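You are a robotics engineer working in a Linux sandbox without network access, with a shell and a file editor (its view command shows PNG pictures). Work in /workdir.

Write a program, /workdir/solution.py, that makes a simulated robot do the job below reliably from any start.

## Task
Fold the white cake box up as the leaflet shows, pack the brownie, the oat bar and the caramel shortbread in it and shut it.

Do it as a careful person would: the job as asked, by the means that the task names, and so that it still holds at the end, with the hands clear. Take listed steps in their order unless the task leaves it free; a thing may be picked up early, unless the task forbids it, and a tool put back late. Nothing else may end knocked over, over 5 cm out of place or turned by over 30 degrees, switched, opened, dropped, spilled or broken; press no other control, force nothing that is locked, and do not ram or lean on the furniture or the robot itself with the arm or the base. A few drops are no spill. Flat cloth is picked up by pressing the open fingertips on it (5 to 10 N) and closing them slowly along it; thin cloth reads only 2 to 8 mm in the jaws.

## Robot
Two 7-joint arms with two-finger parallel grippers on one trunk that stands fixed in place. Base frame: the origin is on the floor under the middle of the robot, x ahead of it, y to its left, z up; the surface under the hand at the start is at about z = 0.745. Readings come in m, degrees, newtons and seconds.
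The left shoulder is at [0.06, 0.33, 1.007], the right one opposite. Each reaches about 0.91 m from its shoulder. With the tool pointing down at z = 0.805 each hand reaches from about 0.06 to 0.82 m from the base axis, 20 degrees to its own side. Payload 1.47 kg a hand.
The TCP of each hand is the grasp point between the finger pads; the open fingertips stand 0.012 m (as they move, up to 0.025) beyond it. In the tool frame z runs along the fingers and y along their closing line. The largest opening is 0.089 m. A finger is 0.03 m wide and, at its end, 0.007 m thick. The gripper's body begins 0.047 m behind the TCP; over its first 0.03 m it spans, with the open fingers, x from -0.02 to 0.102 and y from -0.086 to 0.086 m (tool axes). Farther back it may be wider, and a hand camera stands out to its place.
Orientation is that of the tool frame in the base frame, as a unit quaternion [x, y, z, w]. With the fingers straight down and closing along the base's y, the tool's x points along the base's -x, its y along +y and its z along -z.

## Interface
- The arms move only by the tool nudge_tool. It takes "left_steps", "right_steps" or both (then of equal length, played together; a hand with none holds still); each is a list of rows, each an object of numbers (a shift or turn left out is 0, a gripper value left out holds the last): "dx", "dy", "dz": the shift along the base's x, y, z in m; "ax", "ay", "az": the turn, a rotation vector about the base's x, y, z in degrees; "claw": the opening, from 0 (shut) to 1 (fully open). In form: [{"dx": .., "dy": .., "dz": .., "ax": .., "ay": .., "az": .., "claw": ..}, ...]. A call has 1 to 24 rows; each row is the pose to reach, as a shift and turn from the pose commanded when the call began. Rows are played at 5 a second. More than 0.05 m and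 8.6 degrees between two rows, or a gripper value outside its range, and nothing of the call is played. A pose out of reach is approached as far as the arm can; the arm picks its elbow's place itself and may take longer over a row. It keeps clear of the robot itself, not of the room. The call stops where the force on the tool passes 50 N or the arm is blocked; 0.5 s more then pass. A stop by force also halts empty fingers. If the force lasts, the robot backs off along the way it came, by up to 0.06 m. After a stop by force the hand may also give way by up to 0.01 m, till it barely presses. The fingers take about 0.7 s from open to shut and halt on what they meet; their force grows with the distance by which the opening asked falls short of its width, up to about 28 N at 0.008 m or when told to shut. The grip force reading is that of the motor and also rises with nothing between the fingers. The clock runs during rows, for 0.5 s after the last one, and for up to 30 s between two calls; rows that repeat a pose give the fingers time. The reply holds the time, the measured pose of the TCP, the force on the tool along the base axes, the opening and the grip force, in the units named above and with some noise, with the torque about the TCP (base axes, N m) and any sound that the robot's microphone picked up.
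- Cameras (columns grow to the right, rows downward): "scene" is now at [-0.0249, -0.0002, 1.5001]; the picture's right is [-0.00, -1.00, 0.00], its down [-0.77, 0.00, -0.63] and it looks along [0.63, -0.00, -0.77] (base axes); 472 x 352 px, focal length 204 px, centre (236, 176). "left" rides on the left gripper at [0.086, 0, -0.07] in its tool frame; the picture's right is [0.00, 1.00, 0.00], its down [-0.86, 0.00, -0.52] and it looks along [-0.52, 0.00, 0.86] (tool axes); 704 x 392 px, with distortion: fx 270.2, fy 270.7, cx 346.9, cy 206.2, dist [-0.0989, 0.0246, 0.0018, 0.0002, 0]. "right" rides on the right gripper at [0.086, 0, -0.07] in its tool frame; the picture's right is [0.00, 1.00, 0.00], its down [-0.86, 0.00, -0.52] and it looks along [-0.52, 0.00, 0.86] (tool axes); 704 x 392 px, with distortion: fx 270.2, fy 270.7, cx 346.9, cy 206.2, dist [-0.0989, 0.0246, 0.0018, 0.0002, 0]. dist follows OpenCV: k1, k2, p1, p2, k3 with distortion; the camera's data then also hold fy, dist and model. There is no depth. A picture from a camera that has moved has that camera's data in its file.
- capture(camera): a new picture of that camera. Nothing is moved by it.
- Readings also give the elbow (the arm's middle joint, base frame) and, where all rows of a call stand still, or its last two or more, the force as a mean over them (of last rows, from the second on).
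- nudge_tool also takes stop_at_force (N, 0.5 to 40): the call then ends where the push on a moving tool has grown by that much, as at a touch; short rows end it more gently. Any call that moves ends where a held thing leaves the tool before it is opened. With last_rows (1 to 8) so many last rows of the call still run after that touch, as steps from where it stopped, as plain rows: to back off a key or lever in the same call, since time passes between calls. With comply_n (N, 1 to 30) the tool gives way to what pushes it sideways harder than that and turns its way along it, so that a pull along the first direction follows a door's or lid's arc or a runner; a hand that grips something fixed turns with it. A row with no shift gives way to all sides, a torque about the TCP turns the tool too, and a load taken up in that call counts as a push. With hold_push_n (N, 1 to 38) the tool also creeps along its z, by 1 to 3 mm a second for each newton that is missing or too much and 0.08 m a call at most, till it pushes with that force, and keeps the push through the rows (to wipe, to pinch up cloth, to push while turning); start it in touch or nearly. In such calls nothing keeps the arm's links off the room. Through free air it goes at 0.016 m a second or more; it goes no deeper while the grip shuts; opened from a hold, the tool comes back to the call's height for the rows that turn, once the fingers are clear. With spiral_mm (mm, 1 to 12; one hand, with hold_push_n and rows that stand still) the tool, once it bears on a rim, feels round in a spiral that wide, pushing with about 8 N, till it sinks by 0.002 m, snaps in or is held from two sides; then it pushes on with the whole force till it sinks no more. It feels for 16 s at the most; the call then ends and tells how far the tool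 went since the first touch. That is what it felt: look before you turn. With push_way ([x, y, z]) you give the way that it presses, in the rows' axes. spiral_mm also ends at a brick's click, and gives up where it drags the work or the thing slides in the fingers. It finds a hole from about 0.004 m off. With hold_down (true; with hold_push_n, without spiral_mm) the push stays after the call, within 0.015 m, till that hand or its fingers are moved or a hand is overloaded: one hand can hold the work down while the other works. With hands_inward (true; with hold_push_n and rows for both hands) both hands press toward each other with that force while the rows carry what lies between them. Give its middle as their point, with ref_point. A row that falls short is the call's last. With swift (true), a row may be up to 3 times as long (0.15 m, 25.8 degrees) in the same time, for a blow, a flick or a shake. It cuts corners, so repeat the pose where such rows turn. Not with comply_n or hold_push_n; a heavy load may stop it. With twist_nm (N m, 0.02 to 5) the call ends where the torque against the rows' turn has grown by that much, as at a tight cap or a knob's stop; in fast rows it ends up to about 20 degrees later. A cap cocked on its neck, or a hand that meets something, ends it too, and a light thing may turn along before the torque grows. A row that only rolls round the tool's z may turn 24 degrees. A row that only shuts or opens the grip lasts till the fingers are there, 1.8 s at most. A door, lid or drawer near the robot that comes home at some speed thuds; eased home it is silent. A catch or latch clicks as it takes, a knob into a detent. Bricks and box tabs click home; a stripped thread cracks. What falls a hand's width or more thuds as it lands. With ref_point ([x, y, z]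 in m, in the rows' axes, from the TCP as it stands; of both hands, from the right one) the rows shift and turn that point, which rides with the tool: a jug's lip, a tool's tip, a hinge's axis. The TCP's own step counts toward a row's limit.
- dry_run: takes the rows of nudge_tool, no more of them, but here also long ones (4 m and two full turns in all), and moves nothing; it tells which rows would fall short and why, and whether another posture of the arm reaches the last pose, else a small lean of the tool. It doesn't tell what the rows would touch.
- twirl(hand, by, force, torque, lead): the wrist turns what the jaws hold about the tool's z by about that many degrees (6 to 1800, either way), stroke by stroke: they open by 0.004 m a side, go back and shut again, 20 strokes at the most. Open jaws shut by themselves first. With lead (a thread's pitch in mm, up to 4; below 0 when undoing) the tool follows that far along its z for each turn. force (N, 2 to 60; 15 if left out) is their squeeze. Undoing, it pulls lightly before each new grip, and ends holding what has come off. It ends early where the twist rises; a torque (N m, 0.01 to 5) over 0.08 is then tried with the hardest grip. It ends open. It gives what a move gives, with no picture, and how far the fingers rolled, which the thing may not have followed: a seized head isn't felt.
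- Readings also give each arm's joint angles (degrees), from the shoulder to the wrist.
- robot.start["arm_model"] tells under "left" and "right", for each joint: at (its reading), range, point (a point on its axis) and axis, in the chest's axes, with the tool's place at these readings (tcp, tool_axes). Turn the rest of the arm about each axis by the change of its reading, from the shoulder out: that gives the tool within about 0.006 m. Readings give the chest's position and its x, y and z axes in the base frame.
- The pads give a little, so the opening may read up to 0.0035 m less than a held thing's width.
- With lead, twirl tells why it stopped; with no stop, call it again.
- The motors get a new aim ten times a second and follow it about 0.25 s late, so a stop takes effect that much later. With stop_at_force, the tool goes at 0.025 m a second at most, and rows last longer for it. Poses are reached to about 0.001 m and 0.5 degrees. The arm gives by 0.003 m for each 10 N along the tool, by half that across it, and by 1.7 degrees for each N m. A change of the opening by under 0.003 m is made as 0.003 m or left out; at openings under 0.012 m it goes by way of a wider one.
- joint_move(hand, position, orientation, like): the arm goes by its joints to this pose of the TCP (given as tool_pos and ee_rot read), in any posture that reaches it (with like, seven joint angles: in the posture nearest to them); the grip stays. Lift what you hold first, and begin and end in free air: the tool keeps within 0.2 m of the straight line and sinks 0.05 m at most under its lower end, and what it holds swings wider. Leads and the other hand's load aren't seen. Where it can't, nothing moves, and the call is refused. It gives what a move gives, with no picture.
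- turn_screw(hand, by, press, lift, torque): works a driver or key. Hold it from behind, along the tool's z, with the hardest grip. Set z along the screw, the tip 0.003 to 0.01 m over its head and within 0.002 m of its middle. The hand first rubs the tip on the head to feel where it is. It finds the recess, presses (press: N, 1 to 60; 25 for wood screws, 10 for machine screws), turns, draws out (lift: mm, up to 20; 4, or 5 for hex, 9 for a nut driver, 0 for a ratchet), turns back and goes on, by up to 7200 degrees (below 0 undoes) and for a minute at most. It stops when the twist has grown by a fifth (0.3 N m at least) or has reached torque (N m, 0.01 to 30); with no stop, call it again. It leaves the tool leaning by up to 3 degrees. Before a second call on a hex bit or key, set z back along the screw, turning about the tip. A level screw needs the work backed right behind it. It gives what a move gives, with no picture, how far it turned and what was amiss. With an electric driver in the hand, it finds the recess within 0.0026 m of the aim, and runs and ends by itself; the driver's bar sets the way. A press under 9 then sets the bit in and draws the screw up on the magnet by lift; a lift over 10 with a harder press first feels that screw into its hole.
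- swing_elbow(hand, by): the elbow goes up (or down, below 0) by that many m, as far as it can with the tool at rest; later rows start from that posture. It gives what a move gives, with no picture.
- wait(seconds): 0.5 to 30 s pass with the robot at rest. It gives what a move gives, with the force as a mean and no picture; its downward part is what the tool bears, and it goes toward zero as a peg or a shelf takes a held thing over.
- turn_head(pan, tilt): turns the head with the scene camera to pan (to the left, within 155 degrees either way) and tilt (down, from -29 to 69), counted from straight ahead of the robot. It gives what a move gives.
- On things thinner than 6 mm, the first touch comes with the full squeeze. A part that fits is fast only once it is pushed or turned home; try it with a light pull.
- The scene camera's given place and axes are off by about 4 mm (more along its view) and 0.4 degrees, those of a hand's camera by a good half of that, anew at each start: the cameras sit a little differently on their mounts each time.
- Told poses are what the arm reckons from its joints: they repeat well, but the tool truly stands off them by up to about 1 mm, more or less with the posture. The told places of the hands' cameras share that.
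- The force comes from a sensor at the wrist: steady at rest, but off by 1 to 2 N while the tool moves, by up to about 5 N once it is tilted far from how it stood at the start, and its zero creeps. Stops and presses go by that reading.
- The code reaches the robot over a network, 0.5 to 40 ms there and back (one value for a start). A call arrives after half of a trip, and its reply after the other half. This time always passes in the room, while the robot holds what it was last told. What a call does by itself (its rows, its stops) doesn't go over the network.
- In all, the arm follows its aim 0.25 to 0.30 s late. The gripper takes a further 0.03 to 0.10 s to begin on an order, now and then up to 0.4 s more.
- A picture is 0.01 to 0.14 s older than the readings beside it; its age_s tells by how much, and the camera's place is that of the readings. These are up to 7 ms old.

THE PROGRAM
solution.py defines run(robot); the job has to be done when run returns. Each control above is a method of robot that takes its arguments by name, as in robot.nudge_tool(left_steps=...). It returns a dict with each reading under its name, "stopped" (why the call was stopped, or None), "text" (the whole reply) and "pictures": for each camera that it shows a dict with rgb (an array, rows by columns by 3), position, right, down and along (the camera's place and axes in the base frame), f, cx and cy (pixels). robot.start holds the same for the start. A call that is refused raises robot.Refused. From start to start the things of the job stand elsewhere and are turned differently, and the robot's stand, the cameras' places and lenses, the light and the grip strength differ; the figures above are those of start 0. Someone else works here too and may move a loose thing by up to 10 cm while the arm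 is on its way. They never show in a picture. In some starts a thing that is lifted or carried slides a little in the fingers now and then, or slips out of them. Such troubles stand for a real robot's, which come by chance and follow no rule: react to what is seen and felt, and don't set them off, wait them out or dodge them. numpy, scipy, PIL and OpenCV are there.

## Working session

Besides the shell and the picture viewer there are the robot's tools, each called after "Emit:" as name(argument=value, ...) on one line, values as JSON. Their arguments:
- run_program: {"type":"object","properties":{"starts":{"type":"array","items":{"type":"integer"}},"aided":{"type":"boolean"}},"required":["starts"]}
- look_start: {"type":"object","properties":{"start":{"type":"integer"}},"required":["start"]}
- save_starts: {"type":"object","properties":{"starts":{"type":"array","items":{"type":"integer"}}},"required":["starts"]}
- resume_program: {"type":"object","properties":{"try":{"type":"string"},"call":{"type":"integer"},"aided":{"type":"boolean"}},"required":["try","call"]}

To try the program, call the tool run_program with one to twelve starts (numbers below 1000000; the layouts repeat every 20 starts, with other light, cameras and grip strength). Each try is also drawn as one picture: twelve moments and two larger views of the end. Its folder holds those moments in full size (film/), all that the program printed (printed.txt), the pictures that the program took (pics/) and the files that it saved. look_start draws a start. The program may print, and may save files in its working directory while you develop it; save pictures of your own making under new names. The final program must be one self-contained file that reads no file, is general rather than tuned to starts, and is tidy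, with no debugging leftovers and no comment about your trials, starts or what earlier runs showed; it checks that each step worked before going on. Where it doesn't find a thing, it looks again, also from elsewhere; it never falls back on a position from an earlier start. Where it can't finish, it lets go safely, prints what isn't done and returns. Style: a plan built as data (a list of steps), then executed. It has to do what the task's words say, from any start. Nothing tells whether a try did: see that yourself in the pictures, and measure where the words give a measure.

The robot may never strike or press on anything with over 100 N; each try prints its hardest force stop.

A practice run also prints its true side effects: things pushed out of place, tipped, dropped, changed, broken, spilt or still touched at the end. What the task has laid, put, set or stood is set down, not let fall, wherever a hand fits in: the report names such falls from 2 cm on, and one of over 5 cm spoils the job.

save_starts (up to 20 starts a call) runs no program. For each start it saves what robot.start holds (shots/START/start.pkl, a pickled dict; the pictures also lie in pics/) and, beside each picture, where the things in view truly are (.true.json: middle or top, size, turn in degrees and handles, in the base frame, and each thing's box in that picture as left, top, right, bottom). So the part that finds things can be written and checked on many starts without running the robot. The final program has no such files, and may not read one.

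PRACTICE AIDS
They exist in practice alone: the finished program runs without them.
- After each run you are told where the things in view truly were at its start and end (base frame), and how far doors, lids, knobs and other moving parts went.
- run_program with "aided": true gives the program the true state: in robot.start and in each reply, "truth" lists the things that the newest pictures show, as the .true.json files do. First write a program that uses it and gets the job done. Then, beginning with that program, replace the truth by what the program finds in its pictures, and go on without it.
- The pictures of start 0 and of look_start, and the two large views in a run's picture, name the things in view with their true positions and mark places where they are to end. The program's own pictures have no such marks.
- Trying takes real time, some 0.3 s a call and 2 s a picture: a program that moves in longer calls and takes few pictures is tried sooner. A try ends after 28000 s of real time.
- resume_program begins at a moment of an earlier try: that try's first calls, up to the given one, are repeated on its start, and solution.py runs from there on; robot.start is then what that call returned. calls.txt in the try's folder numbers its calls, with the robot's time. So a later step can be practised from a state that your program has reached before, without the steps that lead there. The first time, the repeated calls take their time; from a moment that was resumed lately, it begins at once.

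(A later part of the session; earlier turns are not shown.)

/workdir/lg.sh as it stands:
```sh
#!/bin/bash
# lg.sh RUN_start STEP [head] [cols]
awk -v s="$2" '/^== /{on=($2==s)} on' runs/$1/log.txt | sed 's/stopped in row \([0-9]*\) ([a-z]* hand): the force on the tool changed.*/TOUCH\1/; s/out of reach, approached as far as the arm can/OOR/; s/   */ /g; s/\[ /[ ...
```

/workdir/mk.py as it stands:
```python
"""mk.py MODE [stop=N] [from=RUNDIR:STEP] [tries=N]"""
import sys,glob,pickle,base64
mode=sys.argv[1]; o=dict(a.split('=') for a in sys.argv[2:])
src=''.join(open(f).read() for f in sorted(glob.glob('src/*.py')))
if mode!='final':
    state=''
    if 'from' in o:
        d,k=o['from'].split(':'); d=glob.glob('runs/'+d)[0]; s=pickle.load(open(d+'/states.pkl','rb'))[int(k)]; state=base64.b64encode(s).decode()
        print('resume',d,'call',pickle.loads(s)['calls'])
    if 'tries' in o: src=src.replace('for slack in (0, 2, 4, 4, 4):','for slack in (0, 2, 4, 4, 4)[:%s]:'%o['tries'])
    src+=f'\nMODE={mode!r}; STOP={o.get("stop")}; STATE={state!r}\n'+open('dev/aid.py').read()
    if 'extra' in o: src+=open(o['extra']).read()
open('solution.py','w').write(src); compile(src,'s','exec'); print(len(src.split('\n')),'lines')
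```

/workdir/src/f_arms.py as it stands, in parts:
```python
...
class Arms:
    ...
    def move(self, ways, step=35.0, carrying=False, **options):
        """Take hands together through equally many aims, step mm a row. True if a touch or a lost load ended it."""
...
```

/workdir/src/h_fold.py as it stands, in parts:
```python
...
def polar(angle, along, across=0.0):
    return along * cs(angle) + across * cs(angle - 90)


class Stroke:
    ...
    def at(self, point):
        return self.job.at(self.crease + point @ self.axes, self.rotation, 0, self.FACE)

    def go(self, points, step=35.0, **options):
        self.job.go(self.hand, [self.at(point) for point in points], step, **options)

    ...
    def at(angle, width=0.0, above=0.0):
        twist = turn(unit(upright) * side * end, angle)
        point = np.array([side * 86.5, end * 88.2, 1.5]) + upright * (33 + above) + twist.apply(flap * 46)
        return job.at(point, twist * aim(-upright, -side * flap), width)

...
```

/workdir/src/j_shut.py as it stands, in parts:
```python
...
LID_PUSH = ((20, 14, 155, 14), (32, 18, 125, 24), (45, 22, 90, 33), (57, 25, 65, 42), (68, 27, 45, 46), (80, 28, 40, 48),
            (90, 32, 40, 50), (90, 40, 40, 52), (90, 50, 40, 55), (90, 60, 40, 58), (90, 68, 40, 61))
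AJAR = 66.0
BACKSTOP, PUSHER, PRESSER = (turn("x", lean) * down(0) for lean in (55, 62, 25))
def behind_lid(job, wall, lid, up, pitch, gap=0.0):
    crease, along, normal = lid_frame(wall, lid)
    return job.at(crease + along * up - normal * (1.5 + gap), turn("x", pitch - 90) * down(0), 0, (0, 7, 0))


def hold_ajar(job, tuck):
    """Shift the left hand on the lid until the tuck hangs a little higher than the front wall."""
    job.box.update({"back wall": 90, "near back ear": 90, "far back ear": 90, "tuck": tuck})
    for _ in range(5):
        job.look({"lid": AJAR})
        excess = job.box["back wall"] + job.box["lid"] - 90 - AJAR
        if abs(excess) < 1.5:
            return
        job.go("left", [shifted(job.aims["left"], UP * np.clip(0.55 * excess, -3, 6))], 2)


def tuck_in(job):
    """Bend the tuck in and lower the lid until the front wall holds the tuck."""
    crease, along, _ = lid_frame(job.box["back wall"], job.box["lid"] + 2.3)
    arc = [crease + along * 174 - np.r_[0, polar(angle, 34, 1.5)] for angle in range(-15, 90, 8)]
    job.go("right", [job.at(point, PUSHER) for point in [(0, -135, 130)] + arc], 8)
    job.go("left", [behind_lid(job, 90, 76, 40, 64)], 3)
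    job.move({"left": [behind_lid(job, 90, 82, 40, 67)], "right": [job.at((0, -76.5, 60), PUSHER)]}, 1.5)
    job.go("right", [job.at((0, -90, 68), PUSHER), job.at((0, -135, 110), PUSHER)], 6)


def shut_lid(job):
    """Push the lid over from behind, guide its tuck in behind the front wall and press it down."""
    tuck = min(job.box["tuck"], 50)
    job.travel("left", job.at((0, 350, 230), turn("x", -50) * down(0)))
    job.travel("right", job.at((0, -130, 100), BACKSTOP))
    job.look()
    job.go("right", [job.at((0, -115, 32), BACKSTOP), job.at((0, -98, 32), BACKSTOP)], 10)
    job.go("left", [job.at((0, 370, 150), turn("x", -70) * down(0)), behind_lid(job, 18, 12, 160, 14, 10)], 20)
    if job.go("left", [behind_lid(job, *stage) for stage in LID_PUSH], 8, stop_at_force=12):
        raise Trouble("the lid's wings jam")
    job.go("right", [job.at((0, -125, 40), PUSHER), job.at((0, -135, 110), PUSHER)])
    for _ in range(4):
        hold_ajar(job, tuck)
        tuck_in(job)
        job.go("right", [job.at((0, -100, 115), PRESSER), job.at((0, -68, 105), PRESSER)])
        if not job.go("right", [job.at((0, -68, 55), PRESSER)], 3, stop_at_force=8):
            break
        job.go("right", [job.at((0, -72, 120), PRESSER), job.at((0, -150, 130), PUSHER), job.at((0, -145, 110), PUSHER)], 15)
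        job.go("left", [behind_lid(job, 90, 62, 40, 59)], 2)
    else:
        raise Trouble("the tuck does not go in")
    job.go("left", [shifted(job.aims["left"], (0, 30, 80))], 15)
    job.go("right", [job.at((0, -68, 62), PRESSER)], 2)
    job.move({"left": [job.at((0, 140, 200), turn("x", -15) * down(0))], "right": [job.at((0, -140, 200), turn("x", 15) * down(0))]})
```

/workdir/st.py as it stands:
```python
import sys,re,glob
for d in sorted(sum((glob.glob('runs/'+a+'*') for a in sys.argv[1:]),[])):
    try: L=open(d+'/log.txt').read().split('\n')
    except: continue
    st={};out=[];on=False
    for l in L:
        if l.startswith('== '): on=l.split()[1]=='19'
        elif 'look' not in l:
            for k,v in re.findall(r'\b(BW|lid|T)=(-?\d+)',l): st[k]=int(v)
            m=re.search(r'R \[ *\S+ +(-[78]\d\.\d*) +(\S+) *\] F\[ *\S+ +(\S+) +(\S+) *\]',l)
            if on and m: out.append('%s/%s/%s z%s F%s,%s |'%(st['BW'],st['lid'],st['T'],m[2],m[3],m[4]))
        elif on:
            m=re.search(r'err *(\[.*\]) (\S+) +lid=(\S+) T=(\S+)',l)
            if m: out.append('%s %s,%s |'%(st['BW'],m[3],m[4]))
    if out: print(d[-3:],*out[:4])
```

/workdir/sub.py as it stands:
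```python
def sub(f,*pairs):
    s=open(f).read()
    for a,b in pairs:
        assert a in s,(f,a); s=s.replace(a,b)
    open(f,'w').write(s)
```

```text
truly, at the start (base frame, m): white cake box middle [0.456, 0.067, 0.746], turned 45.0 degrees; brownie middle [0.434, -0.2, 0.765], turned -140.0 degrees; white cake box inside top [0.455, 0.068, 0.748], turned 45.0 degrees; oat bar middle [0.487, -0.273, 0.764], turned -147.0 degrees; caramel shortbread middle [0.54, -0.345, 0.764], turned -142.0 degrees; serving slate middle [0.487, -0.273, 0.749], turned -144.0 degrees; white cake box left side middle [0.377, -0.012, 0.746], turned to 0.0 degrees (shut 90.0, open 0.0); white cake box left front ear middle [0.459, -0.095, 0.746], turned to -0.0 degrees (shut 90.0, open 0.0); white cake box left back ear middle [0.295, 0.071, 0.746], turned to 0.0 degrees (shut 90.0, open 0.0); white cake box back wall middle [0.374, 0.15, 0.746], turned to -0.0 degrees (shut 90.0, open 0.0); white cake box inner wall middle [0.579, -0.057, 0.746], turned to 0.0 degrees (shut 90.0, open 0.0); white cake box front wall middle [0.539, -0.017, 0.746], turned to -0.0 degrees (shut 90.0, open 0.0); white cake box wall top middle [0.559, -0.037, 0.746], turned to -0.0 degrees (shut 90.0, open 0.0); white cake box right side middle [0.536, 0.146, 0.746], turned to -0.0 degrees (shut 90.0, open 0.0); white cake box right back ear middle [0.454, 0.229, 0.746], turned to 0.0 degrees (shut 90.0, open 0.0); white cake box left lid wing middle [0.22, 0.161, 0.746], turned to 0.0 degrees (shut 90.0, open 0.0)
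truly, at the end (base frame, m): white cake box middle [0.434, 0.151, 0.746], turned 5.0 degrees; white cake box wall top middle [0.442, 0.063, 0.798], turned to 79.4 degrees (shut 90.0, open 0.0); white cake box front wall middle [0.442, 0.059, 0.772], turned to 89.5 degrees (shut 90.0, open 0.0); white cake box lid flap middle [0.441, 0.071, 0.775], turned to 87.0 degrees (shut 90.0, open 0.0); white cake box inner wall middle [0.442, 0.066, 0.774], turned to 99.7 degrees (shut 90.0, open 0.0); white cake box back wall middle [0.426, 0.243, 0.772], turned to 87.6 degrees (shut 90.0, open 0.0); white cake box right front ear middle [0.499, 0.068, 0.772], turned to 89.6 degrees (shut 90.0, open 0.0); white cake box right back ear middle [0.484, 0.244, 0.772], turned to 89.7 degrees (shut 90.0, open 0.0); white cake box lid middle [0.434, 0.158, 0.797], turned to 92.8 degrees (shut 90.0, open 0.0); white cake box left lid wing middle [0.352, 0.147, 0.777], turned to 90.2 degrees (shut 90.0, open 0.0); white cake box right lid wing middle [0.516, 0.162, 0.777], turned to 90.0 degrees (shut 90.0, open 0.0); white cake box left side middle [0.348, 0.143, 0.772], turned to 89.3 degrees (shut 90.0, open 0.0); white cake box right side middle [0.521, 0.159, 0.772], turned to 89.3 degrees (shut 90.0, open 0.0); serving slate middle [0.487, -0.273, 0.749], turned -144.0 degrees; cake box leaflet middle [0.768, 0.139, 0.878], turned -75.0 degrees
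truly, parts that move: white cake box left side turns from 90 (shut) to 0 (open) degrees: 0 at the start, 0 to 161.4 on the way, 89.3 at the end; white cake box left front ear turns from 90 (shut) to 0 (open) degrees: -0 at the start, -78.9 to 156.8 on the way, 89.6 at the end; white cake box left back ear turns from 90 (shut) to 0 (open) degrees: 0 at the start, -78.9 to 156.7 on the way, 89.7 at the end; white cake box back wall turns from 90 (shut) to 0 (open) degrees: -0 at the start, -0.7 to 90.5 on the way, 87.6 at the end; white cake box inner wall turns from 90 (shut) to 0 (open) degrees: 0 at the start, 0 to 125.5 on the way, 99.7 at the end; white cake box front wall turns from 90 (shut) to 0 (open) degrees: -0 at the start, -0 to 90.6 on the way, 89.5 at the end; white cake box wall top turns from 90 (shut) to 0 (open) degrees: -0 at the start, -0 to 81.6 on the way, 79.4 at the end; white cake box right side turns from 90 (shut) to 0 (open) degrees: -0 at the start, -0 to 160.7 on the way, 89.3 at the end
END None

start 309: the program ran to its end; ended at 961 s after 573 calls; force stops 0; side effects: none; picture: runs/082_start309/film.png
truly, at the start (base frame, m): white cake box middle [0.45, 0.085, 0.746], turned 1.0 degrees; brownie middle [0.52, -0.225, 0.765], turned -96.0 degrees; white cake box inside top [0.45, 0.087, 0.748], turned 1.0 degrees; oat bar middle [0.609, -0.241, 0.764], turned -103.0 degrees; caramel shortbread middle [0.697, -0.258, 0.764], turned -98.0 degrees; white cake box back wall middle [0.448, 0.202, 0.746], turned to -0.0 degrees (shut 90.0, open 0.0); white cake box right side middle [0.563, 0.087, 0.746], turned to 0.0 degrees (shut 90.0, open 0.0); white cake box left side middle [0.338, 0.083, 0.746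], turned to -0.0 degrees (shut 90.0, open 0.0); white cake box front wall middle [0.453, -0.032, 0.746], turned to -0.0 degrees (shut 90.0, open 0.0); white cake box right back ear middle [0.56, 0.204, 0.746], turned to 0.0 degrees (shut 90.0, open 0.0); white cake box left back ear middle [0.336, 0.2, 0.746], turned to 0.0 degrees (shut 90.0, open 0.0); white cake box wall top middle [0.453, -0.061, 0.746], turned to -0.0 degrees (shut 90.0, open 0.0); white cake box right front ear middle [0.565, -0.03, 0.746], turned to -0.0 degrees (shut 90.0, open 0.0); white cake box left front ear middle [0.341, -0.035, 0.746], turned to -0.0 degrees (shut 90.0, open 0.0); white cake box inner wall middle [0.454, -0.09, 0.746], turned to 0.0 degrees (shut 90.0, open 0.0); white cake box lid middle [0.446, 0.314, 0.746], turned to 0.0 degrees (shut 90.0, open 0.0)
truly, at the end (base frame, m): white cake box middle [0.503, 0.122, 0.746], turned -1.0 degrees; brownie middle [0.465, 0.149, 0.76], turned -91.0 degrees; white cake box inside top [0.503, 0.124, 0.748], turned -1.0 degrees; oat bar middle [0.518, 0.09, 0.759], turned 179.0 degrees; caramel shortbread middle [0.534, 0.159, 0.759], turned -91.0 degrees; white cake box lid middle [0.505, 0.218, 0.87], turned to 55.2 degrees (shut 90.0, open 0.0); white cake box lid flap middle [0.504, 0.173, 0.964], turned to 36.9 degrees (shut 90.0, open 0.0); white cake box wall top middle [0.501, 0.034, 0.798], turned to 75.4 degrees (shut 90.0, open 0.0); white cake box front wall middle [0.501, 0.031, 0.772], turned to 89.7 degrees (shut 90.0, open 0.0); white cake box left lid wing middle [0.422, 0.199, 0.867], turned to 87.6 degrees (shut 90.0, open 0.0); white cake box inner wall middle [0.501, 0.038, 0.774], turned to 103.6 degrees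 (shut 90.0, open 0.0); white cake box right lid wing middle [0.587, 0.196, 0.867], turned to 87.6 degrees (shut 90.0, open 0.0); white cake box back wall middle [0.505, 0.229, 0.767], turned to 53.0 degrees (shut 90.0, open 0.0); white cake box left back ear middle [0.447, 0.213, 0.772], turned to 86.6 degrees (shut 90.0, open 0.0); white cake box right back ear middle [0.563, 0.211, 0.772], turned to 86.6 degrees (shut 90.0, open 0.0); white cake box left side middle [0.416, 0.124, 0.772], turned to 89.0 degrees (shut 90.0, open 0.0)
truly, parts that move: white cake box back wall turns from 90 (shut) to 0 (open) degrees: -0 at the start, -0.7 to 90.5 on the way, 53 at the end; white cake box right side turns from 90 (shut) to 0 (open) degrees: 0 at the start, 0 to 160.8 on the way, 89 at the end; white cake box left side turns from 90 (shut) to 0 (open) degrees: -0 at the start, -0 to 161.3 on the way, 89 at the end; white cake box front wall turns from 90 (shut) to 0 (open) degrees: -0 at the start, -0.1 to 90.6 on the way, 89.7 at the end; white cake box right back ear turns from 90 (shut) to 0 (open) degrees: 0 at the start, -77.2 to 100.6 on the way, 86.6 at the end; white cake box left back ear turns from 90 (shut) to 0 (open) degrees: 0 at the start, -78.7 to 155.3 on the way, 86.6 at the end; white cake box wall top turns from 90 (shut) to 0 (open) degrees: -0 at the start, -0 to 79.7 on the way, 75.4 at the end; white cake box right front ear turns from 90 (shut) to 0 (open) degrees: -0 at the start, -77.2 to 90.4 on the way, 89.6 at the end
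shut the lid: the tuck does not go in
shut the lid: the lid's wings jam
shut the lid: the lid's wings jam
shut the lid: the lid's wings jam
shut the lid: the lid's wings jam
FAILED 19 shut the lid

start 310: the program ran to its end; ended at 783 s after 461 calls; force stops 0; side effects: none; picture: runs/082_start310/film.png
truly, at the start (base frame, m): white cake box middle [0.496, -0.081, 0.746], turned 4.0 degrees; brownie middle [0.832, -0.34, 0.765], turned 86.0 degrees; white cake box inside top [0.495, -0.079, 0.748], turned 4.0 degrees; oat bar middle [0.743, -0.327, 0.764], turned 79.0 degrees; caramel shortbread middle [0.653, -0.314, 0.764], turned 84.0 degrees; white cake box inner wall middle [0.508, -0.255, 0.746], turned to 0.0 degrees (shut 90.0, open 0.0); white cake box left front ear middle [0.392, -0.206, 0.746], turned to -0.0 degrees (shut 90.0, open 0.0); white cake box left back ear middle [0.376, 0.028, 0.746], turned to 0.0 degrees (shut 90.0, open 0.0); white cake box wall top middle [0.506, -0.227, 0.746], turned to -0.0 degrees (shut 90.0, open 0.0); white cake box front wall middle [0.504, -0.198, 0.746], turned to -0.0 degrees (shut 90.0, open 0.0); white cake box left lid wing middle [0.378, 0.144, 0.746], turned to 0.0 degrees (shut 90.0, open 0.0); white cake box back wall middle [0.488, 0.036, 0.746], turned to -0.0 degrees (shut 90.0, open 0.0); white cake box lid middle [0.48, 0.148, 0.746], turned to 0.0 degrees (shut 90.0, open 0.0); white cake box left side middle [0.384, -0.089, 0.746], turned to 0.0 degrees (shut 90.0, open 0.0); white cake box right front ear middle [0.615, -0.19, 0.746], turned to -0.0 degrees (shut 90.0, open 0.0); white cake box right back ear middle [0.599, 0.043, 0.746], turned to 0.0 degrees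 (shut 90.0, open 0.0)
truly, at the end (base frame, m): white cake box middle [0.486, 0.154, 0.746], turned 0.0 degrees; white cake box wall top middle [0.486, 0.066, 0.798], turned to 78.8 degrees (shut 90.0, open 0.0); white cake box lid flap middle [0.486, 0.073, 0.775], turned to 90.1 degrees (shut 90.0, open 0.0); white cake box front wall middle [0.486, 0.062, 0.772], turned to 89.6 degrees (shut 90.0, open 0.0); white cake box inner wall middle [0.486, 0.07, 0.774], turned to 100.2 degrees (shut 90.0, open 0.0); white cake box back wall middle [0.486, 0.246, 0.772], turned to 90.2 degrees (shut 90.0, open 0.0); white cake box right front ear middle [0.543, 0.066, 0.772], turned to 89.6 degrees (shut 90.0, open 0.0); white cake box right back ear middle [0.544, 0.243, 0.772], turned to 89.8 degrees (shut 90.0, open 0.0); white cake box lid middle [0.486, 0.159, 0.797], turned to 90.1 degrees (shut 90.0, open 0.0); white cake box left lid wing middle [0.404, 0.156, 0.777], turned to 90.1 degrees (shut 90.0, open 0.0); white cake box right lid wing middle [0.567, 0.156, 0.777], turned to 90.6 degrees (shut 90.0, open 0.0); white cake box left side middle [0.399, 0.154, 0.772], turned to 89.2 degrees (shut 90.0, open 0.0); white cake box right side middle [0.573, 0.154, 0.772], turned to 89.2 degrees (shut 90.0, open 0.0); cake box leaflet middle [0.827, 0.136, 0.878], turned -84.0 degrees
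truly, parts that move: white cake box inner wall turns from 90 (shut) to 0 (open) degrees: 0 at the start, 0 to 125.3 on the way, 100.2 at the end; white cake box left front ear turns from 90 (shut) to 0 (open) degrees: -0 at the start, -78.6 to 155.7 on the way, 89.8 at the end; white cake box left back ear turns from 90 (shut) to 0 (open) degrees: 0 at the start, -78.6 to 148.1 on the way, 89.8 at the end; white cake box wall top turns from 90 (shut) to 0 (open) degrees: -0 at the start, -0 to 81 on the way, 78.8 at the end; white cake box front wall turns from 90 (shut) to 0 (open) degrees: -0 at the start, -0.1 to 90.6 on the way, 89.6 at the end; white cake box left lid wing turns from 90 (shut) to 0 (open) degrees: 0 at the start, -0.2 to 172 on the way, 90.1 at the end; white cake box back wall turns from 90 (shut) to 0 (open) degrees: -0 at the start, -0.3 to 90.5 on the way, 90.2 at the end; white cake box lid turns from 90 (shut) to 0 (open) degrees: 0 at the start, -0.4 to 90.1 on the way, 90.1 at the end
END None

start 311: the program ran to its end; ended at 786 s after 498 calls; force stops 0; side effects: none; picture: runs/082_start311/film.png
truly, at the start (base frame, m): white cake box middle [0.521, 0.221, 0.746], turned -7.0 degrees; brownie middle [0.682, -0.188, 0.765], turned 55.0 degrees; white cake box inside top [0.521, 0.222, 0.748], turned -7.0 degrees; oat bar middle [0.611, -0.132, 0.764], turned 48.0 degrees; caramel shortbread middle [0.541, -0.076, 0.764], turned 53.0 degrees; white cake box left side middle [0.41, 0.235, 0.746], turned to 0.0 degrees (shut 90.0, open 0.0); white cake box front wall middle [0.506, 0.104, 0.746], turned to -0.0 degrees (shut 90.0, open 0.0); white cake box back wall middle [0.536, 0.337, 0.746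], turned to -0.0 degrees (shut 90.0, open 0.0); white cake box left front ear middle [0.395, 0.118, 0.746], turned to -0.0 degrees (shut 90.0, open 0.0); white cake box left back ear middle [0.425, 0.351, 0.746], turned to 0.0 degrees (shut 90.0, open 0.0); white cake box wall top middle [0.502, 0.076, 0.746], turned to -0.0 degrees (shut 90.0, open 0.0); white cake box right side middle [0.632, 0.206, 0.746], turned to 0.0 degrees (shut 90.0, open 0.0); white cake box inner wall middle [0.499, 0.047, 0.746], turned to 0.0 degrees (shut 90.0, open 0.0); white cake box right front ear middle [0.617, 0.09, 0.746], turned to -0.0 degrees (shut 90.0, open 0.0); white cake box right back ear middle [0.647, 0.322, 0.746], turned to 0.0 degrees (shut 90.0, open 0.0); serving slate middle [0.611, -0.132, 0.749], turned 51.0 degrees
truly, at the end (base frame, m): white cake box middle [0.48, 0.158, 0.746], turned 2.0 degrees; white cake box wall top middle [0.483, 0.07, 0.798], turned to 80.5 degrees (shut 90.0, open 0.0); white cake box front wall middle [0.484, 0.066, 0.772], turned to 89.5 degrees (shut 90.0, open 0.0); white cake box lid flap middle [0.483, 0.077, 0.775], turned to 89.8 degrees (shut 90.0, open 0.0); white cake box back wall middle [0.477, 0.25, 0.772], turned to 90.0 degrees (shut 90.0, open 0.0); white cake box inner wall middle [0.483, 0.074, 0.773], turned to 98.6 degrees (shut 90.0, open 0.0); white cake box right front ear middle [0.541, 0.072, 0.772], turned to 89.6 degrees (shut 90.0, open 0.0); white cake box right back ear middle [0.536, 0.249, 0.772], turned to 89.6 degrees (shut 90.0, open 0.0); white cake box lid middle [0.48, 0.163, 0.797], turned to 90.4 degrees (shut 90.0, open 0.0); white cake box right lid wing middle [0.562, 0.163, 0.777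], turned to 90.5 degrees (shut 90.0, open 0.0); white cake box left lid wing middle [0.398, 0.157, 0.777], turned to 90.1 degrees (shut 90.0, open 0.0); white cake box right side middle [0.567, 0.161, 0.772], turned to 89.2 degrees (shut 90.0, open 0.0); white cake box left side middle [0.394, 0.155, 0.772], turned to 89.2 degrees (shut 90.0, open 0.0); serving slate middle [0.611, -0.132, 0.749], turned 51.0 degrees; cake box leaflet middle [0.839, 0.301, 0.878], turned -84.0 degrees
truly, parts that move: white cake box left side turns from 90 (shut) to 0 (open) degrees: 0 at the start, -1.3 to 161.2 on the way, 89.2 at the end; white cake box front wall turns from 90 (shut) to 0 (open) degrees: -0 at the start, -0 to 90.6 on the way, 89.5 at the end; white cake box back wall turns from 90 (shut) to 0 (open) degrees: -0 at the start, -0.7 to 90.5 on the way, 90 at the end; white cake box left front ear turns from 90 (shut) to 0 (open) degrees: -0 at the start, -78.4 to 156.7 on the way, 89.6 at the end; white cake box left back ear turns from 90 (shut) to 0 (open) degrees: 0 at the start, -78.3 to 156.8 on the way, 90 at the end; white cake box wall top turns from 90 (shut) to 0 (open) degrees: -0 at the start, -0 to 82.6 on the way, 80.5 at the end; white cake box right side turns from 90 (shut) to 0 (open) degrees: 0 at the start, 0 to 160.5 on the way, 89.2 at the end; white cake box inner wall turns from 90 (shut) to 0 (open) degrees: 0 at the start, 0 to 125.6 on the way, 98.6 at the end
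END None
```

```bash
cd /workdir; python3 st.py 082 | cut -c1-150; ./lg.sh 082_start309 19 48 190
```

```text
300 85/74/103 z80.2 F-3.6,-0.7 | 88/79/109 z63.2 F-5.2,7. |
301 90/64/105 z87.5 F-3.9,1. | 90/75/111 z61.3 F-5.2,2.1 |
302 89/68/104 z81.1 F-3.3,-0.9 | 90/74/111 z61.8 F-2.2,0.6 |
303 89/66/105 z85.5 F-3.6,0. | 90/74/111 z62. F-5.3,3.2 |
304 86/73/101 z81.7 F-3.5,1.1 | 90/76/110 z62.8 F-5.,6.2 |
305 89/66/105 z81.9 F-4.,-1.1 | 90/74/110 z61.9 F-4.7,2.5 |
306 87/70/105 z84.4 F-2.,-1.5 | 90/75/110 z62.8 F-1.4,3.2 |
307 86/73/102 z81.4 F-3.1,1.1 | 90/76/109 z62. F-4.3,4.6 |
308 86/74/105 z84.7 F-3.2,-1.4 | 88/80/106 z62.4 F-3.1,2.7 |
309 89/65/106 z83.1 F-3.1,1. | 90/74/112 z62.5 F-3.3,6. | 85/70/101 z84.5 F-2.4,1.2 | 90/73/107 z62.2 F-3.2,6.5 |
310 88/69/108 z86.8 F-3.5,0.3 | 90/76/114 z62.9 F-3.,4.4 |
311 86/73/102 z80. F-3.1,0.6 | 90/75/111 z62.2 F-4.1,3.6 |
== 19 shut the lid (after call 425)
 426 692s L [-0.9 349.1 231.1] F[0.2 1. 3.3] j-92/-22 |[0 1 1] t0
 427 695s R [0.5 -129.7 100.1] F[-0. -0.4 1. ] j28/-44 |[0 1 1] t0
 look [491.9 147.1 0.2] err [-0.7 -2.8 -0. ] 0.88 0.3s
 431 698s R [-0.6 -98.1 32.2] F[0.1 -0.4 1. ] j31/-52 |[1 3 1] t0
 432 701s L [-0.8 285.8 80.9] F[0. 2.3 4.4] j-86/-32 |[1 3 1] t0
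 433 708s L [-0.6 129.3 100.3] F[-0.4 2.1 3. ] j-86/-19 BW=65 fBE=88 nBE=88 lid=18 |[1 3 1] t0
 434 712s L [0. 60.5 67.7] F[0.1 1.9 6.4] j-68/-5 BW=90 fBE=90 nBE=90 lid=63 |[0 -3 1] t0
 435 714s R [-0.4 -136. 109.7] F[-0. -0.3 0.9] j25/-49 |[0 -3 1] t0
 look [490.7 143.3 0.8] err [-1.7 -0.8 0.5] 0.89 lid=63.4+0.9 1.6s
 439 716s L [1.7 64. 66.5] F[0. 1.1 6.2] j-68/-5 lid=65 |[1 1 1] t0
 look [491.6 143.3 0.4] err [-0.8 -0.7 0.1] 0.91 lid=65.4+1.0 1.7s
 443 723s R [0.2 -73. 83.1] F[0.3 -3.1 1. ] j28/-51 BW=89 T=106 |[0 1 1] t0
 444 724s L [1.1 62.4 65.5] F[-2.1 7.2 12.6] j-65/-2 BW=90 lid=67 T=110 |[1 0 1] t0
 445 728s L [1.3 59.9 62.1] F[-1.3 4.6 11.9] j-62/1 R [-0.4 -76.9 62.5] F[-1.2 -3.3 6. ] j29/-54 lid=74 T=112 |[1 -1 1] t0
 446 731s R [-0.4 -135. 110.1] F[0.2 -0.4 0.5] j25/-50 lid=75 T=94 |[1 -2 1] t0
 447 733s R [-0.3 -68.8 105.2] F[0.2 -0.2 0.8] j46/9 |[1 -2 1] t0
 448 735s R [0.4 -67.1 97.5] F[0.1 1.5 2.2] j45/8 BW=90 lid=76 T=93 |[1 -2 1] t0 TOUCH6
 449 737s R [-0.7 -145.6 109.3] F[0.1 -0.5 1. ] j22/-50 |[1 -2 1] t0
 450 739s L [1.6 63.6 73.6] F[-0.4 1. 3.1] j-70/-7 BW=86 lid=60 T=64 |[1 -2 1] t0
 look [492.7 142.7 0.6] err [0. 1.7 0.3] 0.79 lid=60.7-4.3 1.6s
 454 742s L [0.9 64.1 71.4] F[-0.1 0.6 4.3] j-70/-7 BW=85 lid=65 |[0 -2 1] t0
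 look [492.4 143.1 0.5] err [-0.2 2.2 0.2] 0.79 lid=65.0-4.6 1.6s
 458 745s L [1.3 64.4 68.5] F[0.2 0.7 5. ] j-69/-7 lid=70 |[1 -2 1] t0
 look [492.3 141.2 0.6] err [-0.4 0.3 0.3] 0.81 lid=69.7-4.8 1.6s
 462 747s L [0.9 66.2 67.7] F[0.6 0.4 5.6] j-69/-7 |[1 0 1] t0
 look [492.9 140.6 0.8] err [0.3 -0.5 0.5] 0.83 lid=70.7-5.1 1.6s
 466 754s R [-0.2 -72.2 84.5] F[1.2 -2.4 1.2] j26/-50 T=101
 467 755s L [1.4 61.9 67.3] F[-3.1 4.1 8. ] j-64/-2 BW=90 lid=65 T=110
 468 759s L [1.8 60.4 63.3] F[-1.2 2.2 6.3] j-61/0 R [-0.2 -77.1 62.2] F[-1.4 -3.2 6.5] j25/-54 lid=73 T=107 |[1 0 1] t0
 469 762s R [-0. -134.9 109.3] F[0.2 -0.3 1. ] j21/-49 lid=75 T=64 |[1 0 1] t0
 470 764s R [-0.6 -67.8 103.8] F[-0. -0.2 0.5] j45/8 |[1 0 1] t0
 471 768s R [0. -68.6 63.5] F[-0.1 -0.6 2.4] j43/4 lid=87 T=30 |[1 0 1] t0 TOUCH17
 472 771s R [-0.3 -145.3 109.4] F[0.4 -0.4 1. ] j20/-50 BW=89 nS=89 lid=78 T=42 |[1 0 1] t0
 473 773s L [0.9 64.1 74.1] F[-0.1 1. 3. ] j-70/-7 BW=84 fBE=89 nBE=89 lid=65 |[1 0 1] t0
 look [494.2 141.8 -0.5] err [0.6 0.9 -0.8] 0.79 lid=65.3-7.2 1.6s
 477 776s L [-1.3 63.1 71.3] F[0.4 0.7 3.6] j-70/-7 lid=68 |[0 -1 1] t0
 look [494.2 140.8 -0.5] err [0.6 -0.2 -0.8] 0.86 lid=67.8-5.0 1.6s
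 481 778s L [-1.5 64.1 68.8] F[0.3 0.3 4.6] j-69/-7 BW=85 lid=70
 look [494.2 140.4 -0.5] err [0.6 -0.5 -0.8] 0.89 lid=70.6-4.4 1.6s
 485 785s R [-0.3 -70.7 84.4] F[0.4 -2.4 1.3] j25/-51 T=104 |[0 1 1] t0
 486 786s L [1.6 61.7 67.9] F[-1.9 3.6 9.6] j-64/-3 BW=86 T=106 |[2 0 1] t0
 487 790s L [1.8 60.2 63.7] F[-0.5 2.3 6.8] j-60/-0 R [-0.1 -76.7 62.5] F[-1.8 -2.9 6.4] j26/-54 lid=78 T=103 |[2 0 1] t0
 488 793s R [-0.5 -135.7 109.5] F[0.3 -0.4 1.1] j22/-50 lid=81 T=58 |[2 0 1] t0
 489 795s R [0.4 -68. 104.6] F[0. -0.5 0.9] j43/10 |[2 0 1] t0
 490 799s R [0.4 -68.9 62.1] F[-0.7 -1.5 3.6] j41/5 BW=88 lid=90 T=19 |[2 0 1] t0 TOUCH17
 491 802s R [-0.2 -145.6 108.8] F[0.3 -0.1 0.9] j18/-50 BW=87 lid=81 T=37 |[2 0 1] t0
 492 804s L [1.1 63.7 73.5] F[-0.5 0.6 2.6] j-68/-8 BW=84 lid=66 |[2 0 1] t0
```

```bash
cd /workdir; python3 - <<'E'
from sub import sub
sub('src/j_shut.py',
("""    job.go("left", [behind_lid(job, 90, 76, 40, 64)], 3)
    job.move({"left": [behind_lid(job, 90, 82, 40, 67)], "right": [job.at((0, -76.5, 60), PUSHER)]}, 1.5)
    job.go("right", [job.at((0, -90, 68), PUSHER), job.at((0, -135, 110), PUSHER)], 6)
""","""    job.go("left", [behind_lid(job, 90, 75, 42, 64)], 3)
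    job.move({"left": [behind_lid(job, 90, 77, 60, 65)], "right": [job.at((0, -76, 62), PUSHER)]}, 2)
    job.move({"left": [behind_lid(job, 90, 82, 80, 67)], "right": [job.at((0, -79, 62), PUSHER)]}, 2)
    job.go("right", [job.at((0, -86, 63), PUSHER)], 2)
    job.go("right", [job.at((0, -100, 70), PUSHER), job.at((0, -135, 110), PUSHER)], 10)
"""),
("polar(angle, 34, 1.5)","polar(angle, 32, 1.5)"))
E
python3 mk.py vision from=078_start203:19
```

```text
resume runs/078_start203 call 438
1656 lines
```

Emit:
resume_program(try="078_start203", call=438, aided=true)

```text
start 203: the program ran to its end; ended at 756 s after 27 calls; force stops 0; side effects: none; picture: runs/083_start203/film.png
truly, at the start (base frame, m): white cake box middle [0.443, 0.097, 0.746], turned 36.0 degrees; brownie middle [0.623, -0.229, 0.765], turned 77.0 degrees; white cake box inside top [0.442, 0.099, 0.748], turned 36.0 degrees; oat bar middle [0.537, -0.203, 0.764], turned 70.0 degrees; caramel shortbread middle [0.451, -0.177, 0.764], turned 75.0 degrees; serving slate middle [0.537, -0.203, 0.749], turned 73.0 degrees; white cake box left front ear middle [0.423, -0.064, 0.746], turned to -0.0 degrees (shut 90.0, open 0.0); white cake box inner wall middle [0.547, -0.043, 0.746], turned to -0.0 degrees (shut 90.0, open 0.0); white cake box back wall middle [0.374, 0.191, 0.746], turned to -0.0 degrees (shut 90.0, open 0.0); white cake box wall top middle [0.53, -0.02, 0.746], turned to -0.0 degrees (shut 90.0, open 0.0); white cake box right back ear middle [0.464, 0.258, 0.746], turned to 0.0 degrees (shut 90.0, open 0.0); white cake box right side middle [0.533, 0.164, 0.746], turned to -0.0 degrees (shut 90.0, open 0.0); white cake box front wall middle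 [0.513, 0.003, 0.746], turned to -0.0 degrees (shut 90.0, open 0.0); white cake box left back ear middle [0.284, 0.125, 0.746], turned to 0.0 degrees (shut 90.0, open 0.0); white cake box lid middle [0.307, 0.282, 0.746], turned to -0.0 degrees (shut 90.0, open 0.0); white cake box left side middle [0.353, 0.03, 0.746], turned to 0.0 degrees (shut 90.0, open 0.0)
truly, at the end (base frame, m): white cake box middle [0.48, 0.132, 0.746], turned -1.0 degrees; white cake box wall top middle [0.478, 0.044, 0.798], turned to 78.6 degrees (shut 90.0, open 0.0); white cake box lid flap middle [0.478, 0.051, 0.777], turned to 89.5 degrees (shut 90.0, open 0.0); white cake box front wall middle [0.478, 0.04, 0.772], turned to 89.6 degrees (shut 90.0, open 0.0); white cake box inner wall middle [0.478, 0.048, 0.774], turned to 100.4 degrees (shut 90.0, open 0.0); white cake box back wall middle [0.482, 0.224, 0.772], turned to 89.3 degrees (shut 90.0, open 0.0); white cake box right front ear middle [0.536, 0.043, 0.772], turned to 89.6 degrees (shut 90.0, open 0.0); white cake box right back ear middle [0.54, 0.219, 0.772], turned to 89.6 degrees (shut 90.0, open 0.0); white cake box lid middle [0.48, 0.138, 0.798], turned to 90.6 degrees (shut 90.0, open 0.0); white cake box right lid wing middle [0.562, 0.133, 0.778], turned to 90.5 degrees (shut 90.0, open 0.0); white cake box left lid wing middle [0.398, 0.136, 0.778], turned to 90.3 degrees (shut 90.0, open 0.0); white cake box right side middle [0.567, 0.13, 0.772], turned to 89.2 degrees (shut 90.0, open 0.0); white cake box left side middle [0.393, 0.134, 0.772], turned to 89.2 degrees (shut 90.0, open 0.0); serving slate middle [0.537, -0.203, 0.749], turned 73.0 degrees; cake box leaflet middle [0.808, 0.145, 0.878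], turned -93.0 degrees
truly, parts that move: white cake box left front ear turns from 90 (shut) to 0 (open) degrees: -0 at the start, -0 to -0 on the way, -0 at the end; white cake box inner wall turns from 90 (shut) to 0 (open) degrees: -0 at the start, -0 to 100.4 on the way, 100.4 at the end; white cake box back wall turns from 90 (shut) to 0 (open) degrees: -0 at the start, -0 to 90.6 on the way, 89.3 at the end; white cake box wall top turns from 90 (shut) to 0 (open) degrees: -0 at the start, -0 to 78.7 on the way, 78.6 at the end; white cake box right back ear turns from 90 (shut) to 0 (open) degrees: 0 at the start, 0 to 91.7 on the way, 89.6 at the end; white cake box right side turns from 90 (shut) to 0 (open) degrees: -0 at the start, -0 to 89.2 on the way, 89.2 at the end; white cake box front wall turns from 90 (shut) to 0 (open) degrees: -0 at the start, -0 to 89.6 on the way, 89.6 at the end; white cake box left back ear turns from 90 (shut) to 0 (open) degrees: 0 at the start, 0 to 90 on the way, 90 at the end
END None
```

```bash
cd /workdir; ./lg.sh 083_start203 19 60 200 | tail -20
```

```text
 look [480.2 145.2 -0.7] err [-0.4 -2.5 0.2] 0.89 0.3s
 444 711s R [0. -97.1 31.4] F[0.3 -0.2 0. ] j52/-52 |[1 3 1] t0
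 445 715s L [1.3 286.3 80.2] F[1.1 -0.1 0.6] j-86/-32 |[1 3 1] t0
 446 722s L [0.8 130. 99.7] F[0.9 0.7 0.9] j-87/-21 BW=64 fBE=87 nBE=87 lid=19 |[1 3 1] t0
 447 726s L [1.4 61.3 66.1] F[1.6 0.9 3.4] j-70/-7 BW=90 fBE=90 nBE=90 lid=67 |[1 -2 1] t0
 448 728s R [-0.3 -134.1 109.7] F[0.2 -0.2 -0.3] j47/-50 |[1 -2 1] t0
 look [478.7 143.7 0.2] err [-2. 0.2 1.1] 0.92 lid=67.0-0.2 1.4s
 452 734s R [0.6 -75.5 81.8] F[1.3 -3.9 0.6] j51/-51 BW=86 lid=74 T=100 |[2 0 1] t0
 453 735s L [4.1 60. 65.6] F[1.6 4.5 8.8] j-68/-5 BW=89 lid=71 T=106 |[2 0 1] t0
 454 737s L [2.7 41.7 65.6] F[0.3 4.5 5.2] j-64/-2 R [0.1 -77.1 62.9] F[-0.7 -4.6 1.8] j50/-53 lid=76 T=119 |[1 -3 1] t0
 455 740s L [5.4 26. 67.7] F[-1.5 12.9 13.9] j-58/3 R [0.9 -81.2 62.4] F[0.6 -5.8 3.1] j49/-54 BW=91 fBE=92 T=121 |[2 -8 1] t0
 456 742s R [-0.7 -85.3 62.5] F[0.4 -2.1 0.1] j49/-54 T=119 |[1 -11 1] t0
 457 744s R [0.4 -134.7 109.6] F[0.1 -0.2 -0.2] j46/-50 lid=82 T=95 |[1 -12 1] t0
 458 746s R [-0.2 -68.7 105.6] F[0.4 -0.2 -0.1] j68/3 fBE=91 |[1 -12 1] t0
 459 750s R [0.2 -68.9 55.9] F[0.5 -0.1 0.5] j65/-4 BW=89 fBE=90 lid=90 T=90 |[1 -12 1] t0
 460 752s L [1.5 48.9 142. ] F[0.5 -0.2 0.8] j-95/2 |[1 -12 1] t0
 461 753s R [-0.1 -69. 62.7] F[0.1 -0.3 -0.3] j65/-3 |[1 -12 1] t0
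 462 756s L [1.3 140.6 199.4] F[0.4 -0.2 0.5] j-113/8 R [-0.2 -139.7 199.8] F[0.5 -0. 0. ] j74/21 |[1 -12 1] t0
 look [479.5 131.5 -1.2] err [-0.6 -0.6 0.1] 0.89 BW=89.3-2.1 lid=90.6+1.7 2.4s
!!!! END None
```

```bash
cd /workdir; python3 - <<'E'
from sub import sub
sub('src/j_shut.py',
("(90, 40, 40, 52), (90, 50, 40, 55), (90, 60, 40, 58), (90, 68, 40, 61))","(90, 40, 46, 52), (90, 50, 56, 55), (90, 60, 66, 58), (90, 67, 72, 61))"),
("""    job.go("left", [behind_lid(job, 90, 75, 42, 64)], 3)
    job.move({"left": [behind_lid(job, 90, 77, 60, 65)], "right": [job.at((0, -76, 62), PUSHER)]}, 2)
    job.move({"left": [behind_lid(job, 90, 82, 80, 67)], "right": [job.at((0, -79, 62), PUSHER)]}, 2)
""","""    job.move({"left": [behind_lid(job, 90, 77, 72, 64)], "right": [job.at((0, -76, 62), PUSHER)]}, 2)
    job.move({"left": [behind_lid(job, 90, 83, 72, 67)], "right": [job.at((0, -79, 62), PUSHER)]}, 2)
"""),
("0.55 * excess","1.1 * excess"),
("behind_lid(job, 90, 62, 40, 59)","behind_lid(job, 90, 64, 72, 60)"))
E
python3 mk.py vision from=078_start203:19
```

```text
resume runs/078_start203 call 438
1655 lines
```

Emit:
resume_program(try="078_start203", call=438, aided=true)

```text
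start 203: the program ran to its end; ended at 754 s after 26 calls; force stops 0; side effects: none; picture: runs/084_start203/film.png
truly, at the start (base frame, m): white cake box middle [0.443, 0.097, 0.746], turned 36.0 degrees; brownie middle [0.623, -0.229, 0.765], turned 77.0 degrees; white cake box inside top [0.442, 0.099, 0.748], turned 36.0 degrees; oat bar middle [0.537, -0.203, 0.764], turned 70.0 degrees; caramel shortbread middle [0.451, -0.177, 0.764], turned 75.0 degrees; serving slate middle [0.537, -0.203, 0.749], turned 73.0 degrees; white cake box left front ear middle [0.423, -0.064, 0.746], turned to -0.0 degrees (shut 90.0, open 0.0); white cake box inner wall middle [0.547, -0.043, 0.746], turned to -0.0 degrees (shut 90.0, open 0.0); white cake box back wall middle [0.374, 0.191, 0.746], turned to -0.0 degrees (shut 90.0, open 0.0); white cake box wall top middle [0.53, -0.02, 0.746], turned to -0.0 degrees (shut 90.0, open 0.0); white cake box right back ear middle [0.464, 0.258, 0.746], turned to 0.0 degrees (shut 90.0, open 0.0); white cake box right side middle [0.533, 0.164, 0.746], turned to -0.0 degrees (shut 90.0, open 0.0); white cake box front wall middle [0.513, 0.003, 0.746], turned to -0.0 degrees (shut 90.0, open 0.0); white cake box left back ear middle [0.284, 0.125, 0.746], turned to 0.0 degrees (shut 90.0, open 0.0); white cake box lid middle [0.307, 0.282, 0.746], turned to -0.0 degrees (shut 90.0, open 0.0); white cake box left side middle [0.353, 0.03, 0.746], turned to 0.0 degrees (shut 90.0, open 0.0)
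truly, at the end (base frame, m): white cake box middle [0.48, 0.147, 0.746], turned 0.0 degrees; white cake box wall top middle [0.48, 0.059, 0.798], turned to 78.2 degrees (shut 90.0, open 0.0); white cake box back wall middle [0.481, 0.24, 0.772], turned to 87.5 degrees (shut 90.0, open 0.0); white cake box lid flap middle [0.48, 0.067, 0.776], turned to 87.1 degrees (shut 90.0, open 0.0); white cake box front wall middle [0.48, 0.056, 0.772], turned to 89.6 degrees (shut 90.0, open 0.0); white cake box inner wall middle [0.48, 0.063, 0.774], turned to 100.8 degrees (shut 90.0, open 0.0); white cake box right back ear middle [0.539, 0.235, 0.772], turned to 89.6 degrees (shut 90.0, open 0.0); white cake box right front ear middle [0.537, 0.059, 0.772], turned to 89.6 degrees (shut 90.0, open 0.0); white cake box lid middle [0.481, 0.155, 0.797], turned to 92.6 degrees (shut 90.0, open 0.0); white cake box left lid wing middle [0.398, 0.152, 0.777], turned to 89.8 degrees (shut 90.0, open 0.0); white cake box right lid wing middle [0.562, 0.151, 0.777], turned to 90.0 degrees (shut 90.0, open 0.0); white cake box left side middle [0.394, 0.148, 0.772], turned to 89.3 degrees (shut 90.0, open 0.0); white cake box right side middle [0.567, 0.147, 0.772], turned to 89.3 degrees (shut 90.0, open 0.0); serving slate middle [0.537, -0.203, 0.749], turned 73.0 degrees; cake box leaflet middle [0.808, 0.145, 0.878], turned -93.0 degrees
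truly, parts that move: white cake box left front ear turns from 90 (shut) to 0 (open) degrees: -0 at the start, -0 to -0 on the way, -0 at the end; white cake box inner wall turns from 90 (shut) to 0 (open) degrees: -0 at the start, -0 to 100.8 on the way, 100.8 at the end; white cake box back wall turns from 90 (shut) to 0 (open) degrees: -0 at the start, -0 to 90.5 on the way, 87.5 at the end; white cake box wall top turns from 90 (shut) to 0 (open) degrees: -0 at the start, -0 to 78.7 on the way, 78.2 at the end; white cake box right back ear turns from 90 (shut) to 0 (open) degrees: 0 at the start, 0 to 90 on the way, 89.6 at the end; white cake box right side turns from 90 (shut) to 0 (open) degrees: -0 at the start, -0 to 89.3 on the way, 89.3 at the end; white cake box front wall turns from 90 (shut) to 0 (open) degrees: -0 at the start, -0 to 89.7 on the way, 89.6 at the end; white cake box left back ear turns from 90 (shut) to 0 (open) degrees: 0 at the start, 0 to 90 on the way, 90 at the end
END None
```

```bash
cd /workdir; ./lg.sh 084_start203 19 60 200 | tail -20
```

```text
 440 708s R [0. -129.6 100.3] F[0.2 -0.1 0. ] j52/-45 |[1 2 1] t0
 look [480.3 145.1 -0.7] err [-0.3 -2.6 0.2] 0.89 0.3s
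 444 712s R [-0.1 -97.6 31.9] F[0.3 -0.1 -0.1] j52/-52 |[1 3 1] t0
 445 715s L [0.7 286.4 80.1] F[1.1 -0.1 0.8] j-86/-32 |[1 3 1] t0
 446 723s L [0.4 130.1 99.3] F[0.9 0.3 0.9] j-87/-21 BW=64 fBE=87 nBE=87 lid=19 |[1 3 1] t0
 447 728s L [0.6 31.9 78.1] F[0.2 1. 1.5] j-68/-4 BW=90 fBE=90 nBE=90 lid=67 |[1 -3 1] t0
 448 729s R [-0.5 -135.7 110. ] F[0.4 -0.2 -0.4] j47/-50 |[1 -2 1] t0
 look [479.2 143.1 0.2] err [-1.6 0.3 0.9] 0.90 lid=66.4-0.8 1.4s
 452 735s R [0.5 -75.5 83. ] F[1.3 -2.9 -0.3] j50/-51 BW=85 lid=74 T=92 |[2 4 1] t0
 453 738s L [2.1 30.2 68.3] F[0.9 3.2 5.4] j-63/-0 R [0.1 -78.1 60.4] F[0.1 -4. -1.2] j49/-53 BW=87 lid=82 |[2 5 1] t0
 454 740s L [1.5 27.4 61. ] F[1.7 1. 4. ] j-59/3 R [0.2 -79. 62.6] F[0.4 -0.3 0. ] j49/-54 lid=88 T=90 |[2 4 1] t0
 455 741s R [-0.1 -86.3 63.5] F[0.2 -0.1 -0.2] j49/-54 |[2 4 1] t0
 456 743s R [-0.3 -135.9 110.1] F[0.1 -0.2 0. ] j46/-50 |[1 4 1] t0
 457 745s R [0.1 -68.1 105.3] F[-0.2 -0.2 -0.2] j68/3 |[1 4 1] t0
 458 749s R [-0.4 -68. 55.2] F[0.2 -0.3 1. ] j65/-4 BW=88 lid=92 T=87 |[1 4 1] t0
 459 751s L [1.3 56.7 140.1] F[0.4 -0.5 0.4] j-97/0 |[1 4 1] t0
 460 752s R [-0.2 -67.8 62.3] F[0.3 -0.2 -0.2] j65/-3 |[1 4 1] t0
 461 754s L [0.2 139.9 199.8] F[0.2 -0.5 0. ] j-113/8 R [-0.3 -140.7 200.3] F[0.2 -0.1 -0.1] j74/20 |[1 4 1] t0
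 look [479.2 147.1 -0.4] err [-1.2 -0.2 -0.1] 0.90 BW=87.5-0.6 lid=92.6+0.3 0.3s
!!!! END None
```

```bash
cd /workdir; python3 - <<'E'
from sub import sub
sub('src/j_shut.py',
("(90, 40, 46, 52), (90, 50, 56, 55), (90, 60, 66, 58), (90, 67, 72, 61))","(90, 40, 40, 52), (90, 50, 40, 55), (90, 60, 40, 58), (90, 68, 40, 61))"),
("""    job.move({"left": [behind_lid(job, 90, 77, 72, 64)], "right": [job.at((0, -76, 62), PUSHER)]}, 2)
    job.move({"left": [behind_lid(job, 90, 83, 72, 67)], "right": [job.at((0, -79, 62), PUSHER)]}, 2)
""","""    job.move({"left": [behind_lid(job, 90, 76, 56, 64)], "right": [job.at((0, -78, 63), PUSHER)]}, 2)
    job.move({"left": [behind_lid(job, 90, 85, 56, 67)], "right": [job.at((0, -81, 62), PUSHER)]}, 1.5)
"""),
("1.1 * excess","0.55 * excess"),
("behind_lid(job, 90, 64, 72, 60)","behind_lid(job, 90, 64, 40, 60)"))
E
python3 mk.py vision from=078_start203:19
```

```text
resume runs/078_start203 call 438
1655 lines
```

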